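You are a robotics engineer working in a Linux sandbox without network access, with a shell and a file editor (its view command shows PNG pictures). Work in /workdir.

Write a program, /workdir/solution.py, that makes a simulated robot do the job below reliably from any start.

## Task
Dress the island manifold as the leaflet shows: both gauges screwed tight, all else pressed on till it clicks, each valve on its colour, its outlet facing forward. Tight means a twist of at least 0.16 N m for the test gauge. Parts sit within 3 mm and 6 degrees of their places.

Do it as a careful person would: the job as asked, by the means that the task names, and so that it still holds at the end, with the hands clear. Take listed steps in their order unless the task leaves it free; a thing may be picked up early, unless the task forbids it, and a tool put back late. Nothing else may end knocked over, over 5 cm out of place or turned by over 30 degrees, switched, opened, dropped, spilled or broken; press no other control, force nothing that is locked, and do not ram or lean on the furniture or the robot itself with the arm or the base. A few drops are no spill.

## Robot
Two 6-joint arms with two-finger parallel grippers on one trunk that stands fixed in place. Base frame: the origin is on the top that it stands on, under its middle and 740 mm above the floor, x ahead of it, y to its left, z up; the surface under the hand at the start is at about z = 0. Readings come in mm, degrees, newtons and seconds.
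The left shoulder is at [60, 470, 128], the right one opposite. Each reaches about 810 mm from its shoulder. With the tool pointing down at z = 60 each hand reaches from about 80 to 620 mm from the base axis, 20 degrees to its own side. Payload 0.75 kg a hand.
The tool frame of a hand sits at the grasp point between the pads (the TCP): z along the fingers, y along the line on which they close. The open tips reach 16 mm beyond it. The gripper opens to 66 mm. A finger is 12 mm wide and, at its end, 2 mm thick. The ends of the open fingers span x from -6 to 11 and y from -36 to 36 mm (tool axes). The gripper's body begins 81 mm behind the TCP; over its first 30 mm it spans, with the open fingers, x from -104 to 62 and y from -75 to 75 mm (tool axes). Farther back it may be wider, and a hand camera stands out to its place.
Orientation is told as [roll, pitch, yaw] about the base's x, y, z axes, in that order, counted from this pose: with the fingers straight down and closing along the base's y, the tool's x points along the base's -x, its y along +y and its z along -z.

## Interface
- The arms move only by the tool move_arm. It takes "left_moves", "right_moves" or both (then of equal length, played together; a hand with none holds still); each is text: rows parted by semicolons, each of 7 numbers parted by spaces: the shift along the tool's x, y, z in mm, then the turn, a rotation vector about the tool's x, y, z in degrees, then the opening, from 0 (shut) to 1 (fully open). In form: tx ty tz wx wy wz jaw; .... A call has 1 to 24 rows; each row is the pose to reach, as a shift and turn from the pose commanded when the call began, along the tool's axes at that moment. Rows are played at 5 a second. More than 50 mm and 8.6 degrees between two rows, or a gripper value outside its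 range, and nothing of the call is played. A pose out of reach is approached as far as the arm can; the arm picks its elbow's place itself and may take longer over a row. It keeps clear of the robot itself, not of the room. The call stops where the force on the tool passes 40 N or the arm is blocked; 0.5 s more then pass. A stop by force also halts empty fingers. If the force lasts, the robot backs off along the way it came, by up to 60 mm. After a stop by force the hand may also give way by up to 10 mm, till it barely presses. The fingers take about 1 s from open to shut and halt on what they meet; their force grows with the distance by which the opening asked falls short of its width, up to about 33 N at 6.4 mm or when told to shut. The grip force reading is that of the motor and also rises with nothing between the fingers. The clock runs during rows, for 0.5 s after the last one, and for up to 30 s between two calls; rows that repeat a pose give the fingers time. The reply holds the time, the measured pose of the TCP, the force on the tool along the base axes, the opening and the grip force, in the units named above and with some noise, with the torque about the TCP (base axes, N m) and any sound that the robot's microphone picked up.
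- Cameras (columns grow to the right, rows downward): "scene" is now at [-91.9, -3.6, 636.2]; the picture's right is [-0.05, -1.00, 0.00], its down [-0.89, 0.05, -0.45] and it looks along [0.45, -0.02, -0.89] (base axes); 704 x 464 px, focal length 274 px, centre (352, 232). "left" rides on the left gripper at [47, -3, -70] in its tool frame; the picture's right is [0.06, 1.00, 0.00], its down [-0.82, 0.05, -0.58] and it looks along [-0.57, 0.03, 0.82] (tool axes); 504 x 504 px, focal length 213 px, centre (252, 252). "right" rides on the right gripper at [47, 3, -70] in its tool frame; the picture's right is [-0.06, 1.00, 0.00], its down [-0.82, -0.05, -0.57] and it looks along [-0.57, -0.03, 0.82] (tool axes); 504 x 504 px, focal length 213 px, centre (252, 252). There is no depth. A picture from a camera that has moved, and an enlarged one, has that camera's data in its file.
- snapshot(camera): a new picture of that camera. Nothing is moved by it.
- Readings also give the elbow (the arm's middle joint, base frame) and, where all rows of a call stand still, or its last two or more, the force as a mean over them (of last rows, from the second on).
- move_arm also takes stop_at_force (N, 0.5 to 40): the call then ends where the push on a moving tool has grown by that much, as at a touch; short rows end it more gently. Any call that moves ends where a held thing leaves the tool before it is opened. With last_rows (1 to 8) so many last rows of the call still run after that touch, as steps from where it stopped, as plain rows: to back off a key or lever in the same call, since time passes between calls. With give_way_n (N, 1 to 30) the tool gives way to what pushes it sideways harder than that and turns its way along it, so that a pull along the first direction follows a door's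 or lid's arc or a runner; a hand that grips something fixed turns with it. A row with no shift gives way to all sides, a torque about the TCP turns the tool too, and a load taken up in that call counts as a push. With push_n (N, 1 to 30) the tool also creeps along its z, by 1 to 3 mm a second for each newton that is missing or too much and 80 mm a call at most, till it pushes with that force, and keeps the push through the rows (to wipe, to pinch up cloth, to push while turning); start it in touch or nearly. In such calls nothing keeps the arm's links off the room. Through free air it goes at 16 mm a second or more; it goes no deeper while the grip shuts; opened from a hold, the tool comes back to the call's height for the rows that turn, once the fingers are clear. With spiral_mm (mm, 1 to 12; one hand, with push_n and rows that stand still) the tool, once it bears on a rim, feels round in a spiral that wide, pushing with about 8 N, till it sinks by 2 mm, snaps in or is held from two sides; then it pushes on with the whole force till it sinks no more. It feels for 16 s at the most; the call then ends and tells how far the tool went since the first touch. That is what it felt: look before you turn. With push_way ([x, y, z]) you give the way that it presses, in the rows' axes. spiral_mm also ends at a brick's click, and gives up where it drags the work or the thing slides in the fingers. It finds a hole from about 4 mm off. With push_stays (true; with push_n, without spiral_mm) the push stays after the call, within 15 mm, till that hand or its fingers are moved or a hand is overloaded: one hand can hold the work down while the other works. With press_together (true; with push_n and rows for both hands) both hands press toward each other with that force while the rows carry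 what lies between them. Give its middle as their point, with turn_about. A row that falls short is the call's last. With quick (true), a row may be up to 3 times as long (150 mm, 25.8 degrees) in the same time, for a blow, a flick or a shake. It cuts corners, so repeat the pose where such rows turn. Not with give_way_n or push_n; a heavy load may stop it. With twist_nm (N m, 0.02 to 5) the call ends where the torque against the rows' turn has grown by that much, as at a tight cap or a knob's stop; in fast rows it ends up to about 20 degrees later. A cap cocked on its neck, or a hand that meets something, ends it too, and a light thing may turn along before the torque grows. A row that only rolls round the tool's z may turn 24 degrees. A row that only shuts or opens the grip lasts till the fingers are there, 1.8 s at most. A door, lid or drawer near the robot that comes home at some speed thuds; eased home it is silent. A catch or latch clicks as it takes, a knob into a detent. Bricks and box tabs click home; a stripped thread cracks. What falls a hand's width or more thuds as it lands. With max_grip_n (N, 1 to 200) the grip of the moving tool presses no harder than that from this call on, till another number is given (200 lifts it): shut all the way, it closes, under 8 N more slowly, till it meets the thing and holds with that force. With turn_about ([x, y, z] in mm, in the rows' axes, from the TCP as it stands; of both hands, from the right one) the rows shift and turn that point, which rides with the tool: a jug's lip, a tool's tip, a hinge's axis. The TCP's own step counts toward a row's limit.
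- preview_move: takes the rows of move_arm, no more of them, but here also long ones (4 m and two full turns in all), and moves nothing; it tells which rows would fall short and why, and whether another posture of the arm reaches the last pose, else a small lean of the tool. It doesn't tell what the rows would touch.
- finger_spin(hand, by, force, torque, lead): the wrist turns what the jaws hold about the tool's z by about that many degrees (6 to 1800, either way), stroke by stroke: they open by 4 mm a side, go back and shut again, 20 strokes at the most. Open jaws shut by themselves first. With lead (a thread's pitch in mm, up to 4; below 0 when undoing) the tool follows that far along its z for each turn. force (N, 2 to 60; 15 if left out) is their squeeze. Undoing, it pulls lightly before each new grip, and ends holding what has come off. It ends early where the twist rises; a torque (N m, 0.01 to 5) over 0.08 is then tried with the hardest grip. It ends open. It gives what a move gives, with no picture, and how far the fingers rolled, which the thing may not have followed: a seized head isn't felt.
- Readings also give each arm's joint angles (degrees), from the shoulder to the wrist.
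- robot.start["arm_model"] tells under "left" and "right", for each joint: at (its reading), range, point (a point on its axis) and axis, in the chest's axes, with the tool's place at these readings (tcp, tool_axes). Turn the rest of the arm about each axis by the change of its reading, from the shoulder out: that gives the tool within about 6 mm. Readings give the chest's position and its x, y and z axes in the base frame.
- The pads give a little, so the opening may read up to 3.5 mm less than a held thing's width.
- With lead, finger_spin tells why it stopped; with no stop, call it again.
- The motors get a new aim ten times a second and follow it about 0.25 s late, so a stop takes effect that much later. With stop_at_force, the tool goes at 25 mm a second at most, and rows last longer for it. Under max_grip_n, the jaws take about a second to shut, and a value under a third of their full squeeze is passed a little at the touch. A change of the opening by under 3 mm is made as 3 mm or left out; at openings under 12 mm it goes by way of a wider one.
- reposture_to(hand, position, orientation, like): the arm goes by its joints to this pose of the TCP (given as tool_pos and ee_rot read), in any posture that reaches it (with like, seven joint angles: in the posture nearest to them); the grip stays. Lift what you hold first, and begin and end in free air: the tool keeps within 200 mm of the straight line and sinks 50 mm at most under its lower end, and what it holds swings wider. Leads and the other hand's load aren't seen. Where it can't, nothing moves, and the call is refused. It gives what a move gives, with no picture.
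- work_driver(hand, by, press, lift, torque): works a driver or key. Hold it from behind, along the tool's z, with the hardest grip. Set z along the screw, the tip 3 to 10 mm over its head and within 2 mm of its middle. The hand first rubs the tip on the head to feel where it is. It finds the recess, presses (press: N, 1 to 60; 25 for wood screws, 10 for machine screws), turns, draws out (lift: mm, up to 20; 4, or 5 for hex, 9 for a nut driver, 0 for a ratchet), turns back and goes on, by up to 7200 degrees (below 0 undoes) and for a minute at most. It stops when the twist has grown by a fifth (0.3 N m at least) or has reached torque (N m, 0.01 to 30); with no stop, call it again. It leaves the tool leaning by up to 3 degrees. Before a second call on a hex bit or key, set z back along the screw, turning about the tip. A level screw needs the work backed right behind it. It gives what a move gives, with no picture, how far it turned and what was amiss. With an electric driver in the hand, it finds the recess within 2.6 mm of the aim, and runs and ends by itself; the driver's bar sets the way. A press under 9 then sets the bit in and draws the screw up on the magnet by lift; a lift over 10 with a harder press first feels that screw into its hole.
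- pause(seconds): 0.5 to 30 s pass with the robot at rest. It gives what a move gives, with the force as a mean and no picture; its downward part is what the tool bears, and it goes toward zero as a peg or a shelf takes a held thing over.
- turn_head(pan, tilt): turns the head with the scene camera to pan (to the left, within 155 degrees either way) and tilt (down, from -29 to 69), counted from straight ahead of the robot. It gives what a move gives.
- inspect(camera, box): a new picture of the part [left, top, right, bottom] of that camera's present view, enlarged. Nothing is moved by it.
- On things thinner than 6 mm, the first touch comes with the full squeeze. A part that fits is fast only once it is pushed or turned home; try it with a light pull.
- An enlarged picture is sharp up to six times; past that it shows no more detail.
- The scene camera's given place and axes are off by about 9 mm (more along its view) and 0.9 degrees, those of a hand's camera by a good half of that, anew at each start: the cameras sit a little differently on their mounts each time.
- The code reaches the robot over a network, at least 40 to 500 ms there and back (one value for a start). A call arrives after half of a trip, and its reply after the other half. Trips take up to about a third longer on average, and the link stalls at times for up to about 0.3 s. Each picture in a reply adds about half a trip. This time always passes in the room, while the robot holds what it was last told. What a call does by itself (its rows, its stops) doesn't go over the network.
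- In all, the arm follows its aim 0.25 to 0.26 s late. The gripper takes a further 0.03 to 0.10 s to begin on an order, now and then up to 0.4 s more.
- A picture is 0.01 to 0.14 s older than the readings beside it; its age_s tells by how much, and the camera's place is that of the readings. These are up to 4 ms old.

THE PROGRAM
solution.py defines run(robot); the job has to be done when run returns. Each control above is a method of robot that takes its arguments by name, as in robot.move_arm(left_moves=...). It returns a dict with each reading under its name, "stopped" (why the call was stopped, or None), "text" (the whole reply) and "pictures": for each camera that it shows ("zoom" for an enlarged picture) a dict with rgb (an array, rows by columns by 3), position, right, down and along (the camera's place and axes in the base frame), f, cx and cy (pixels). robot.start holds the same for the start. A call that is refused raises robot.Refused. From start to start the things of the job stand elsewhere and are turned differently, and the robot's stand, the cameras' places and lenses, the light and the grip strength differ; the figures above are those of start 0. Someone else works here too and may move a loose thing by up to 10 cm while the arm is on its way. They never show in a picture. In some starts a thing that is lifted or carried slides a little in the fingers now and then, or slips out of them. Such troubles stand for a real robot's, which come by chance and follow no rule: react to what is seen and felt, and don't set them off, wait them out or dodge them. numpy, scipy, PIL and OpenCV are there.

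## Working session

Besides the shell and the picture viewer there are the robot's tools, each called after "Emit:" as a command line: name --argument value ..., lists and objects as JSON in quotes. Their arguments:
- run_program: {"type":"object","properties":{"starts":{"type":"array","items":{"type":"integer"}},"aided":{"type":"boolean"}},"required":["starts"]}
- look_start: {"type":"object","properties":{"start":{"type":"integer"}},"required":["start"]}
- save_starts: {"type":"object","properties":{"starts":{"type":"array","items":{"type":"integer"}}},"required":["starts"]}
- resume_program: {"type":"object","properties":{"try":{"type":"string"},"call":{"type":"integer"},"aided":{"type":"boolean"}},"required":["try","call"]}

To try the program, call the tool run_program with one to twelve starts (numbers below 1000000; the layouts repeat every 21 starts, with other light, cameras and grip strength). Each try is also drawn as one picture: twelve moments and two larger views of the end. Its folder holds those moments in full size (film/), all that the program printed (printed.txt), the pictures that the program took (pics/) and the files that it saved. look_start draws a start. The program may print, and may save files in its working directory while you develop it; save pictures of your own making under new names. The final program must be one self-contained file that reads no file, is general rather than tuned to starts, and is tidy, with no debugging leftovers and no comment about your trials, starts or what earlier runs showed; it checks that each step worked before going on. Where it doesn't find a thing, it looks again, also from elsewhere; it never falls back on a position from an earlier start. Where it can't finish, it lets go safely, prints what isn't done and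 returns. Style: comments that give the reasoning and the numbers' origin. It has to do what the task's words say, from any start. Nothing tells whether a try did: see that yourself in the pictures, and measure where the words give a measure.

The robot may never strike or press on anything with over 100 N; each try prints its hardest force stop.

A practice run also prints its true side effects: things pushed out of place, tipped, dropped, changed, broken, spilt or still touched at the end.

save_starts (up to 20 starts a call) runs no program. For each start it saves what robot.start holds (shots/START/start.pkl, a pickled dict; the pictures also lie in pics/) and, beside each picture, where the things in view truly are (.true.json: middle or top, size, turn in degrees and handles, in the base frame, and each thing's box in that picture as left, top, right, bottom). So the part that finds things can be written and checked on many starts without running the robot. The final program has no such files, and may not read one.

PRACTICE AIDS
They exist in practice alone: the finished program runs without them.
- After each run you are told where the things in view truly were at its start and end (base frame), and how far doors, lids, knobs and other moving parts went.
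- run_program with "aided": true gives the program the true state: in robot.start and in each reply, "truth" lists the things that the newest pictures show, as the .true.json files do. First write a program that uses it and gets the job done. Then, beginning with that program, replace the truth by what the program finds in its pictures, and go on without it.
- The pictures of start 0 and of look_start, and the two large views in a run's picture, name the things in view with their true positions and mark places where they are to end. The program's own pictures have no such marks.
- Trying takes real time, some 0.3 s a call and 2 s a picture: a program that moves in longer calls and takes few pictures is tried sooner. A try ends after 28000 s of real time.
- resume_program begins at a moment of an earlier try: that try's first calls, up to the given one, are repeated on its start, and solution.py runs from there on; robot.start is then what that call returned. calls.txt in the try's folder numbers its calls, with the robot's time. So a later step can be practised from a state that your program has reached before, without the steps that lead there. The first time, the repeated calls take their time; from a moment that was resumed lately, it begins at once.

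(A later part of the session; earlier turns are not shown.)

```bash
cd /workdir; cat src/g_world.py src/h_measure.py src/k_handle.py
```

```text
# --------------------------------------------------------------------------------------------------
# The world: what is known to be where, pictures of it, and ways through it.
# --------------------------------------------------------------------------------------------------

TRAVEL_ROOM = 16                                            # mm kept from everything on the way
CARRY_MM = 20                                               # a row's length with a part in hand: one that slips isn't flung
MM_PER_DEGREE = np.array([10, 10, 8, 3.5, 3.5, 2])          # the most that a joint's turn moves the hand


def pointing_down(x, y, z, yaw=0.0):
    """A tool pose with the fingers straight down; at yaw 0 its camera looks along the base's x."""
    return shift(x, y, z) @ rot_z(yaw) @ rot_y(180)


class Part:
    """A loose or fitted part. While a hand holds it, grip is its pose in that hand's tool frame."""

    def __init__(self, kind, pose):
        self.kind, self.pose = kind, pose
        self.seat = self.hand = self.grip = self.width = None
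        self.home = False                                   # on its seat and clicked or tight
        self.mended = 0                                     # how often it was worked on again there
        self.cleared = False                                # known to stay in reach while the manifold is dressed
        self.failed = []                                    # arms and tool poses with which taking it went wrong

    @property
    def place(self):
        return (self.pose @ self.kind.middle)[:3, 3]


class World:
    def __init__(self, robot):
        self.robot = robot
        self.arms = [Arm(robot, name) for name in SHOULDERS]
        self.manifold = self.leaflet = self.block = None
        self.parts, self.wood, self.scene_fix = [], {}, SAME
        self.lost = []                                      # places from which parts have gone that are not looked for yet
        self.phantoms = []                                  # kinds and places of sightings that a close look didn't bear out

    def other(self, arm):
        return self.arms[arm is self.arms[0]]

    def load(self, arm):
        return next((part for part in self.parts if part.hand is arm), None)

    @property
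    def loose(self):
        return [part for part in self.parts if not part.hand and not part.seat]

    def on_seat(self, seat):
        return next((part for part in self.parts if part.seat is seat), None)

    def lose(self, part):
        self.parts.remove(part)
        self.lost.append((part.hand.tool[:3, 3] if part.hand else part.place) * (1, 1, 0))

    def things(self, *without):
        """Shapes and poses of all that is known to stand on the bench."""
        fixed = zip((MANIFOLD, LEAFLET, BLOCK), (self.manifold, self.leaflet, self.block))
        loose = [(part.kind.shape, part.pose) for part in self.parts if not part.hand and part not in without]
        return [thing for thing in fixed if thing[1] is not None] + loose

    def solids(self, *without):
        fixed = zip((MANIFOLD_SOLIDS, LEAFLET_SOLIDS, [BLOCK_SOLID]), (self.manifold, self.leaflet, self.block))
        loose = [(part.kind.solids, part.pose) for part in self.parts if not part.hand and part not in without]
        return STAND_SOLIDS + [solid.moved(pose) for solids, pose in [*fixed, *loose] if pose is not None for solid in solids]

    def arm_solids(self, arm):
        upper, fore, tool = arm_links(arm.shoulder, arm.joints)
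        solids = [box_solid(link, *box) for link, boxes in zip((upper, fore), LINK_BOXES) for box in boxes]
        load = self.load(arm)
        return solids + gripper_solids(tool, arm.gap) + ([solid.moved(tool @ load.grip) for solid in load.kind.solids] if load else [])

    # Pictures

    def screens(self, looking=None):
        things = [(STAND, SAME)]
        for arm in self.arms:
            if arm is not looking:
                links = arm_links(arm.shoulder, arm.joints)
                things += [*zip(LINK_SHAPES, links), *finger_things(links[2], arm.gap)]
        return things

    def view(self, camera, picture, pose, screens):
        if camera not in self.wood:
            # The bench top is each camera's grey card: it fills most of the first picture.
            plain = View(picture, pose, np.ones(3))
            pixels = plain.project(grid(range(120, 560, 10), range(-560, 570, 10), [0]))
            column, row = pixels[plain.holds(pixels)].astype(int).T
            self.wood[camera] = np.median(picture["rgb"][row, column], 0)
        return View(picture, pose, self.wood[camera], screens)

    def look(self, arm):
        """The view from a hand; its joints and tool are those at the moment of the picture."""
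        picture = self.robot.snapshot(camera=arm.name)["pictures"][arm.name]
        read = arm.read_joints(picture)
        tool = arm.tool_at(read + arm.offsets)
        view = self.view(arm.name, picture, tool @ arm.mount, self.screens(arm) + finger_things(tool, arm.gap))
        view.arm, view.read, view.tool = arm, read, tool
        return view

    def look_scene(self, point=None, half=(0, 0)):
        """The view from the head, whole or enlarged to so many mm to each side of a point and above and below it."""
        if point is None:
            picture = self.robot.snapshot(camera="scene")["pictures"]["scene"]
        else:
            whole = self.overview
            reach = np.minimum(np.multiply(half, whole.per_mm(point)), whole.size / 2 - 1)
            middle = np.clip(whole.project(point), reach, whole.size - reach)
            box = np.r_[middle - reach, middle + reach].astype(int).tolist()
            picture = self.robot.inspect(camera="scene", box=box)["pictures"]["zoom"]
        view = self.view("scene", picture, self.scene_fix @ camera_pose(picture), self.screens())
        if point is None:
            self.overview = view
        return view

    # Ways

    def room(self, arm, joints, solids, gap, extra=np.zeros((0, 4))):
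        """The clearance of forearm and hand, with extra balls in the tool frame, at each set of joint angles."""
        _, fore, tool = arm_links(arm.shoulder, joints)
        hand = gripper_balls(np.broadcast_to(gap, len(joints)))
        room = clearance(np.concatenate([carry_balls(fore, FOREARM_BALLS), carry_balls(tool, hand), carry_balls(tool, extra)], 1), solids)
        # The robot goes by its readings, not by true poses, to keep a hand off its own turret.
        near = norm(tool[:, :2, 3] - arm.shoulder[:2, 3], axis=1) < 230
        room[near] = np.minimum(room[near], clearance(carry_balls(arm.tool_at(joints[near] - arm.offsets), hand[near]), KEEP_OUT))
        return room

    def route(self, arm, goal):
        """The shortest free way to goal that is straight in joint angles, with up to two corners; None if there is none."""
        start, load = arm.joints, self.load(arm)
        solids = self.solids() + self.arm_solids(self.other(arm))
        gap, extra = (arm.gap, carry_balls(load.grip, load.kind.balls)) if load else (arm.jaw * FULL_GAP, np.zeros((0, 4)))
        ends = np.array([start, goal])
        end_room, end_places = self.room(arm, ends, solids, gap, extra), arm.tool_at(ends)[:, :3, 3]
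        # Corners: the ends lifted, and points between them with the arm leant back, which lifts the hand and draws it in.
        lifted = arm.joints_at(shift(z=[[40], [90], [150]]) @ arm.tool_at(ends)).reshape(-1, 6)
        leant = [start + share * (goal - start) + (0, -lean, fold * lean, 0, (1 - fold) * lean / 2, 0)
                 for share in (0, 0.5, 1) for lean in (8, 18, 32) for fold in (0, 0.9)]
        corners = np.r_[lifted, leant, [self.parking(arm)]]
        nodes = np.r_[ends, corners[(joint_room(corners) > -5) & (self.room(arm, corners, solids, gap, extra) > TRAVEL_ROOM)]]
        length = norm((nodes[:, None] - nodes) * MM_PER_DEGREE, axis=2)

        @functools.cache
        def free(a, b):
            joints = np.linspace(nodes[a], nodes[b], int(length[a, b] / 15) + 2)
            away = norm(arm.tool_at(joints)[:, None, :3, 3] - end_places, axis=2)
            # An end may be closer to things than the way should be; then the room has to grow from there.
            needed = np.minimum(TRAVEL_ROOM, np.min(end_room - 2 + 0.15 * away, 1))
            return np.all(self.room(arm, joints, solids, gap, extra) >= needed)

        ways = [(0, *via, 1) for count in range(3) for via in itertools.permutations(range(2, len(nodes)), count)]
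        for way in sorted(ways, key=lambda way: sum(length[leg] + 40 for leg in itertools.pairwise(way))):
            if all(free(*leg) for leg in itertools.pairwise(way)):
                return nodes[list(way[1:])]
        return None

    def travel(self, arm, goal):
        """Take the arm to these joint angles, if need be after getting the other arm out of the way."""
        check_reach(goal)
        other = self.other(arm)
        if not self.parked(other) and not self.load(other):
            if self.room(arm, goal[None], self.arm_solids(other), FULL_GAP)[0] < 30 or self.route(arm, goal) is None:
                if not self.parked(arm, goal):
                    self.park(other)
        corners = self.route(arm, goal)
        if corners is None:
            raise Trouble(f"the {arm.name} arm finds no free way")
        arm.trim = np.zeros(6)
        arm.sync()
        for corner in corners:                              # a call each: the arm trails its rows and would cut the corners
            arm.insist(arm.follow(corner, CARRY_MM if self.load(arm) else ROW_MM))

    def parking(self, arm):
        """Beside the bench's working area and above all on it, out of the head's sight of it."""
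        return arm.joints_at(pointing_down(270, 500 * arm.side, 280))

    def parked(self, arm, joints=None):
        return np.abs((arm.joints if joints is None else joints) - self.parking(arm)).max() < 8

    def park(self, arm):
        if not self.parked(arm):
            self.travel(arm, self.parking(arm))
# --------------------------------------------------------------------------------------------------
# Measuring the manifold, and by it the errors of the arms and the cameras.
# --------------------------------------------------------------------------------------------------


def search_bench(view, points, materials, signs, around, reach, turn, step):
    """The pose within reach mm and turn degrees of around at which the points have their materials (sign -1: have not)."""
    shifts = grid(span(reach, step), span(reach, step), [0])[:, None]
    best = []
    for yaw in span(turn, step / 3):
        votes = np.sum(signs * evidence(view, carry(around @ rot_z(yaw), points) + shifts, materials)[0], 1)
        best.append((votes.max(), shift(*shifts[votes.argmax(), 0]) @ around @ rot_z(yaw)))
    return max(best, key=lambda found: found[0])[1]


def search_turn(view, pose, turn):
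    """The manifold's rough pose in the view of a camera that may be turned by up to so many degrees."""
    points, materials, _ = skin(MANIFOLD, carry(inv(pose), view.eye), 70)
    turns = view.pose @ from_step(grid([0], [0], [0], *[span(turn, 1.75)] * 3)) @ inv(view.pose)
    return turns[evidence(view, carry(turns @ pose, points), materials)[0].sum(1).argmax()] @ pose


def fit_manifold(world, view, pose, reaches, sigma=(15, 15, 15, 5, 5, 5)):
    """The manifold's pose as this view has it."""
    fitted = [(part.kind.shape, inv(world.manifold) @ part.pose) for part in world.parts if part.seat]
    load = [(part.kind.shape, part.hand.tool @ part.grip) for part in world.parts if part.hand]
    return fit_edges([(MANIFOLD, SAME)], pose, [view], placed(fitted, pose) + load, pose @ shift(z=50), sigma, reaches)


def find_manifold(world):
    """Roughly, from the head: its place is known to a centimetre only."""
    whole = world.look_scene()
    pose = shift(330)                                       # the middle of where both arms reach
    for reach, turn, step in ((200, 30, 10), (12, 4, 3)):
        points, materials, _ = skin(MANIFOLD, carry(inv(pose), whole.eye), 50)
        pose = search_bench(whole, points, materials, 1, pose, reach, turn, step)
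    close = world.look_scene(carry(pose, (0, 0, 40)), (250, 140))
    fit = fit_edges([(MANIFOLD, SAME)], pose, [close], [], pose, (15, 15, 8, 1, 1, 4), (8, 4, 2, 1.5))
    if fit.share < 0.4:
        raise Trouble("the manifold is not in sight")
    return close, fit.pose


def find_leaflet(world):
    whole = world.look_scene()
    others = [(MANIFOLD, world.manifold)]
    whole.cover(others + whole.screens)
    # White things stand behind it too, so its outline counts: white just inside of its sides and foot, none outside.
    rim = np.r_[grid((-235, -220, -200, -185, 185, 200, 220, 235), range(15, 240, 25)), grid(range(-180, 181, 20), (-25, -10, 10, 25))]
    inside = (np.abs(rim[:, 0]) < 210) & (rim[:, 1] > 0)
    points = carry(LEAFLET_SHEET, np.c_[0 * rim[:, 0], rim])
    pose = search_bench(whole, points, WHITE, np.where(inside, 1, -1), world.manifold @ shift(220), 150, 24, 10)
    return fit_edges([(LEAFLET, SAME)], pose, [whole], others, pose, (20, 20, 0.1, 0.1, 0.1, 8), (20, 10, 6, 4)).pose


def flat(pose):
    return shift(*pose[:2, 3]) @ rot_z(bearing(*pose[:2, 0]))


def looking_at(arm, target, distance, yaw, tilt=0.0, roll=0.0):
    """Tool poses whose camera has target in the middle of its picture; at yaw 0 it looks away from the shoulder."""
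    x, y, z = np.moveaxis(np.asarray(target, float), -1, 0)
    outward = bearing(x - arm.shoulder[0, 3], y - arm.shoulder[1, 3])
    return (shift(x, y, z) @ rot_z(outward + yaw) @ rot_y(-tilt) @ rot_x(roll) @ rot_y(180)
            @ shift(*np.moveaxis(-np.multiply.outer(distance, arm.mount[:3, 2]) - arm.mount[:3, 3], -1, 0)))


def stations(world, arm, count):
    """Joint angles from which the hand sees the manifold, spread as widely as can be over all joints."""
    x, y, distance, yaw, tilt, roll = grid((-40, 60), (-20, 60, 140), (230, 290), range(-150, 151, 30), (-24, -8, 10), (-18, 0, 18)).T
    target = carry(world.manifold, np.c_[x, y * arm.side, 50 + 0 * x])
    tools = looking_at(arm, target, distance, yaw, tilt, roll)
    joints = arm.joints_at(tools)
    # The arm is not measured yet and may be 25 mm from where it reads.
    joints = joints[(joint_room(joints) > 6) & (tools[:, 2, 3] > 160) & (tools[:, 2, 2] < -0.85)]
    joints = joints[world.room(arm, joints, world.solids(), FULL_GAP) >= 30]
    spread = joints / joints.std(0)
    chosen = [norm(spread - spread.mean(0), axis=1).argmin()]
    while len(chosen) < count:
        chosen.append(norm(spread[:, None] - spread[chosen], axis=2).min(1).argmax())
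    return sorted(joints[chosen], key=lambda station: station[5])


def adjust(world, sightings):
    """Solve for the manifold's place, the joints' offsets and the cameras' mounts; returns each sighting's misfit."""
    # What to expect of them, from the robot's description: the manifold, then joints and mount of each arm.
    sigma = np.r_[30, 30, 5, [1.5, 1.5, 1.5, 3, 3, 3, 6, 6, 10, 0.5, 0.5, 0.5] * 2]
    first = world.manifold

    def misfits(values):
        world.manifold = first @ shift(*values[:2]) @ rot_z(values[2])
        for arm, own in zip(world.arms, values[3:].reshape(2, 12)):
            arm.offsets, arm.mount = own[:6], arm.given_mount @ from_step(own[6:])
        poses = [inv(world.manifold) @ view.arm.tool_at(view.read + view.arm.offsets) @ view.arm.mount @ seen for view, seen in sightings]
        # Flexing that offsets can't express leaves about 0.7 mm and 0.25 degrees.
        return to_step(shift(z=-50) @ np.array(poses) @ shift(z=50)) / (0.7, 0.7, 0.7, 0.25, 0.25, 0.25)

    solved = least_squares(lambda scaled: np.r_[misfits(scaled * sigma).ravel(), scaled], np.zeros(27), loss="soft_l1", f_scale=2)
    return np.sqrt(np.mean(misfits(solved.x * sigma) ** 2, 1))


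def register(world, view, seen):
    """Correct a view's pose, given where it has the manifold."""
    fix = world.manifold @ inv(seen)
    view.pose = fix @ view.pose
    view.screens = [(shape, pose if shape is STAND else fix @ pose) for shape, pose in view.screens]


def calibrate(world):
    """Returns the hands' views, which also show what lies close to the manifold."""
    close, seen = find_manifold(world)
    world.manifold = flat(seen)
    world.leaflet = find_leaflet(world)
    sightings = []
    for arm in world.arms:
        good = 0
        for station in stations(world, arm, 7):
            world.travel(arm, station)
            view = world.look(arm)
            fit = fit_manifold(world, view, search_turn(view, world.manifold, 7), (12, 6, 3, 1.5))
            if fit.share > 0.45 and fit.count > 150:
                sightings.append((view, inv(view.pose) @ fit.pose))
                adjust(world, sightings)
                good += 1
        world.park(arm)
        if good < 4:
            raise Trouble(f"the {arm.name} hand doesn't see the manifold well")
    world.scene_fix = world.manifold @ inv(seen) @ world.scene_fix
    world.leaflet = find_leaflet(world)
    for view, seen in sightings:
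        register(world, view, view.pose @ seen)
    return [view for view, _ in sightings]
# --------------------------------------------------------------------------------------------------
# Handling a part: taking it, handing it over and setting it down.
# --------------------------------------------------------------------------------------------------


def locate(world, part, view):
    """Update a loose part's pose from a close view. False if it, or a part near it, is no longer in its place."""
    view.uncover()
    view.cover(view.screens)
    view.cover(world.things(), -12)                         # a part must not hide itself
    for other in world.loose:
        if other is not part and view.per_mm(other.place) > 0.9 and view.holds(view.project(other.place), 40):
            speaks, shows, _ = support(other.kind, other.pose, view, 15, 3)
            trace("other", kind=other.kind.name, ev=speaks / max(shows, 1), shows=shows, place=other.place)
            if shows > 400 and speaks < 0.1 * shows:
                world.lose(other)
    speaks, shows, pose = support(part.kind, part.pose, view, 14, 2)
    fit = fit_any_rest(part.kind, pose, [view], world.things(part), (4, 2, 1.2))
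    trace("locate", kind=part.kind.name, ev=speaks / max(shows, 1), shows=shows, share=fit.share, count=fit.count, pose=fit.pose, before=part.pose)
    if fit.share > (0.35 if speaks > 0.3 * shows else 0.55) and fit.count > 20:
        part.pose = fit.pose
    elif speaks > 0.3 * shows:                              # seen end on, it shows few edges; its colours are true enough to take it
        part.pose = pose
    else:
        world.phantoms.append((part.kind, part.place))
        world.lose(part)
    return not world.lost


def fit_held(world, part, tool, views):
    """The pose of a part in the fingers of tool. It may have slid between the pads, or swung about their line."""
    def fit_from(pose):
        return fit_kind(part.kind, pose, views, world.things(part), tool @ PAD, (3, 1, 4, 3, 7, 4), (4, 2, 1.2, 1))

    expected = tool @ part.grip
    fit = fit_from(expected)
    if fit.share < 0.6:
        x, z, swing, spin = grid(span(9, 3), span(12, 4), span(30, 7.5), span(24 * bool(part.kind.outlet), 12)).T
        slips = tool @ PAD @ shift(x, 0, z) @ rot_y(swing) @ inv(tool @ PAD) @ expected @ rot_z(spin)
        votes = -0.002 * (np.abs(x) + np.abs(z) + np.abs(swing) / 3 + np.abs(spin) / 3)
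        for view in views:
            view.uncover()
            view.cover(view.screens)
            points, materials, _ = skin(part.kind.shape, carry(inv(expected), view.eye), 24)
            votes = votes + evidence(view, carry(slips, points), materials)[0].mean(1)
        fit = max(fit, fit_from(slips[votes.argmax()]), key=lambda found: found.count)
    trace("held", kind=part.kind.name, share=fit.share, count=fit.count, grip=inv(tool) @ fit.pose, before=part.grip, doubt=fit.doubt, tool=tool)
    return fit


def still_held(part):
    """The pads give by up to 3.5 mm, and a hexagon may turn from its corners to its flats."""
    return part.hand.gap > part.width - 8


def measure_grip(world, part, views):
    """views[0] is the holding hand's. False if the part can't be made out."""
    if not still_held(part):
        raise Trouble(f"the {part.kind.name} is not in the fingers")
    fit = fit_held(world, part, views[0].tool, views)
    if fit.share > 0.3:
        part.grip = inv(views[0].tool) @ fit.pose
    return fit.share > 0.3


def shut_on(part, pick, pose):
    """Shut the fingers on a part that is at pose. They centre it between them."""
    arm = pick.arm
    arm.set_jaw(0, max_grip_n=200)
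    if not pick.width - 8 < arm.gap < pick.width + 3:
        arm.set_jaw(pick.gap)
        return False
    grip = inv(arm.tool) @ pose
    part.hand, part.width = arm, pick.width
    part.grip = shift(y=-carry(grip, Z * (pick.hold @ PAD)[2, 3])[1]) @ grip
    return True


def withdraw(arm, distance):
    arm.slide(arm.tool @ shift(z=-distance))


def let_go(part, pose):
    """Open the fingers and leave the part at pose."""
    arm, back = part.hand, stand_off(part.kind, inv(part.grip))
    arm.set_jaw(part.width + 2 * LEAVE_PLAY + 1)
    part.hand, part.pose = None, pose
    withdraw(arm, back)


def reach_for(world, part, pick):
    """Put the open fingers round a loose part. False if the pick has to be planned anew."""
    arm, back, planned = pick.arm, stand_off(part.kind, pick.hold), part.pose @ pick.hold
    part.failed.append((arm, planned))                      # till it has worked, so that a new plan prefers another way
    arm.jaw = min(pick.gap / FULL_GAP, 1)
    world.travel(arm, arm.joints_at(planned @ shift(z=-back)))
    if not locate(world, part, world.look(arm)):
        part.failed.pop()
        return False
    tool = part.pose @ pick.hold
    miss = to_step(inv(planned) @ tool)
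    if norm(miss[:3]) > 20 or norm(miss[3:]) > 15 or np.isinf(rate(world, arm, tool[None], pick.gap, back, world.solids(part), False)[0]):
        part.failed.pop()
        return False
    arm.settle(tool @ shift(z=14 - back), tool[:3, 2], 1)
    arrived = arm.advance(tool, 8) and (inv(tool) @ arm.tool)[2, 3] > -3.5
    trace("reached", miss=to_step(inv(tool) @ arm.tool), force=arm.force)
    # Someone may have moved it in the meantime, so look once more.
    if arrived and locate(world, part, world.look(arm)):
        miss = to_step(inv(part.pose @ pick.hold) @ arm.tool)
        if abs(miss[0]) < 4 and abs(miss[1]) < 8:
            return True
    withdraw(arm, back)
    return False


def take(world, part, pick):
    if not reach_for(world, part, pick):
        return
    arm = pick.arm
    if not shut_on(part, pick, part.pose):
        withdraw(arm, stand_off(part.kind, pick.hold))
        raise Trouble(f"the fingers missed the {part.kind.name}")
    part.failed.pop()
    arm.slide(shift(z=LIFT) @ arm.tool)
    measure_grip(world, part, [world.look(arm)])


def hand_over(world, part, pick, pose):
    giver, taker, back = part.hand, pick.arm, stand_off(part.kind, pick.hold)
    world.travel(giver, giver.joints_at(pose @ inv(part.grip)))
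    measure_grip(world, part, [world.look(giver)])
    taker.jaw = pick.gap / FULL_GAP
    world.travel(taker, taker.joints_at(giver.tool @ part.grip @ pick.hold @ shift(z=-back - 10)))
    # The two arms disagree by a few mm, so the taker goes by its own sight of the part.
    seen = giver.tool @ part.grip
    for _ in range(3):
        fit = fit_kind(part.kind, seen, [world.look(taker)], [], seen @ part.kind.middle, (3, 3, 3, 2, 2, 3), (6, 3, 1.5, 1))
        trace("over", kind=part.kind.name, share=fit.share, count=fit.count, miss=to_step(inv(seen) @ fit.pose), doubt=fit.doubt)
        if fit.share < 0.3:
            raise Trouble(f"the {taker.name} hand doesn't see the {part.kind.name} in the other")
        seen, tool = fit.pose, fit.pose @ pick.hold
        miss = (inv(tool @ shift(z=12 - back)) @ taker.tool)[:3, 3]
        if norm(miss[:2]) < 1.2 and abs(miss[2]) < 2.5:
            break
        taker.settle(tool @ shift(z=12 - back), tool[:3, 2], 0.8)
    width, way_out = part.width, stand_off(part.kind, inv(part.grip))
    if not (taker.advance(tool, 8) and shut_on(part, pick, seen)):
        withdraw(taker, back)
        raise Trouble(f"the {taker.name} hand missed the {part.kind.name}")
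    giver.set_jaw(width + 2 * TAKE_PLAY)
    withdraw(giver, way_out + 10)
    world.park(giver)
    measure_grip(world, part, [world.look(taker)])


def set_down(world, part, pose):
    arm = part.hand
    world.travel(arm, arm.joints_at(shift(z=30) @ pose @ inv(part.grip)))
    measure_grip(world, part, [world.look(arm)])
    tool = pose @ inv(part.grip)
    arm.settle(shift(z=12) @ tool, -Z, 1.5)
    arm.advance(shift(z=-2) @ tool, 4)                      # a little too far, so that it surely rests when the fingers open
    if not still_held(part):
        raise Trouble(f"the {part.kind.name} is not in the fingers")
    let_go(part, rested(part.kind, arm.tool @ part.grip))
```

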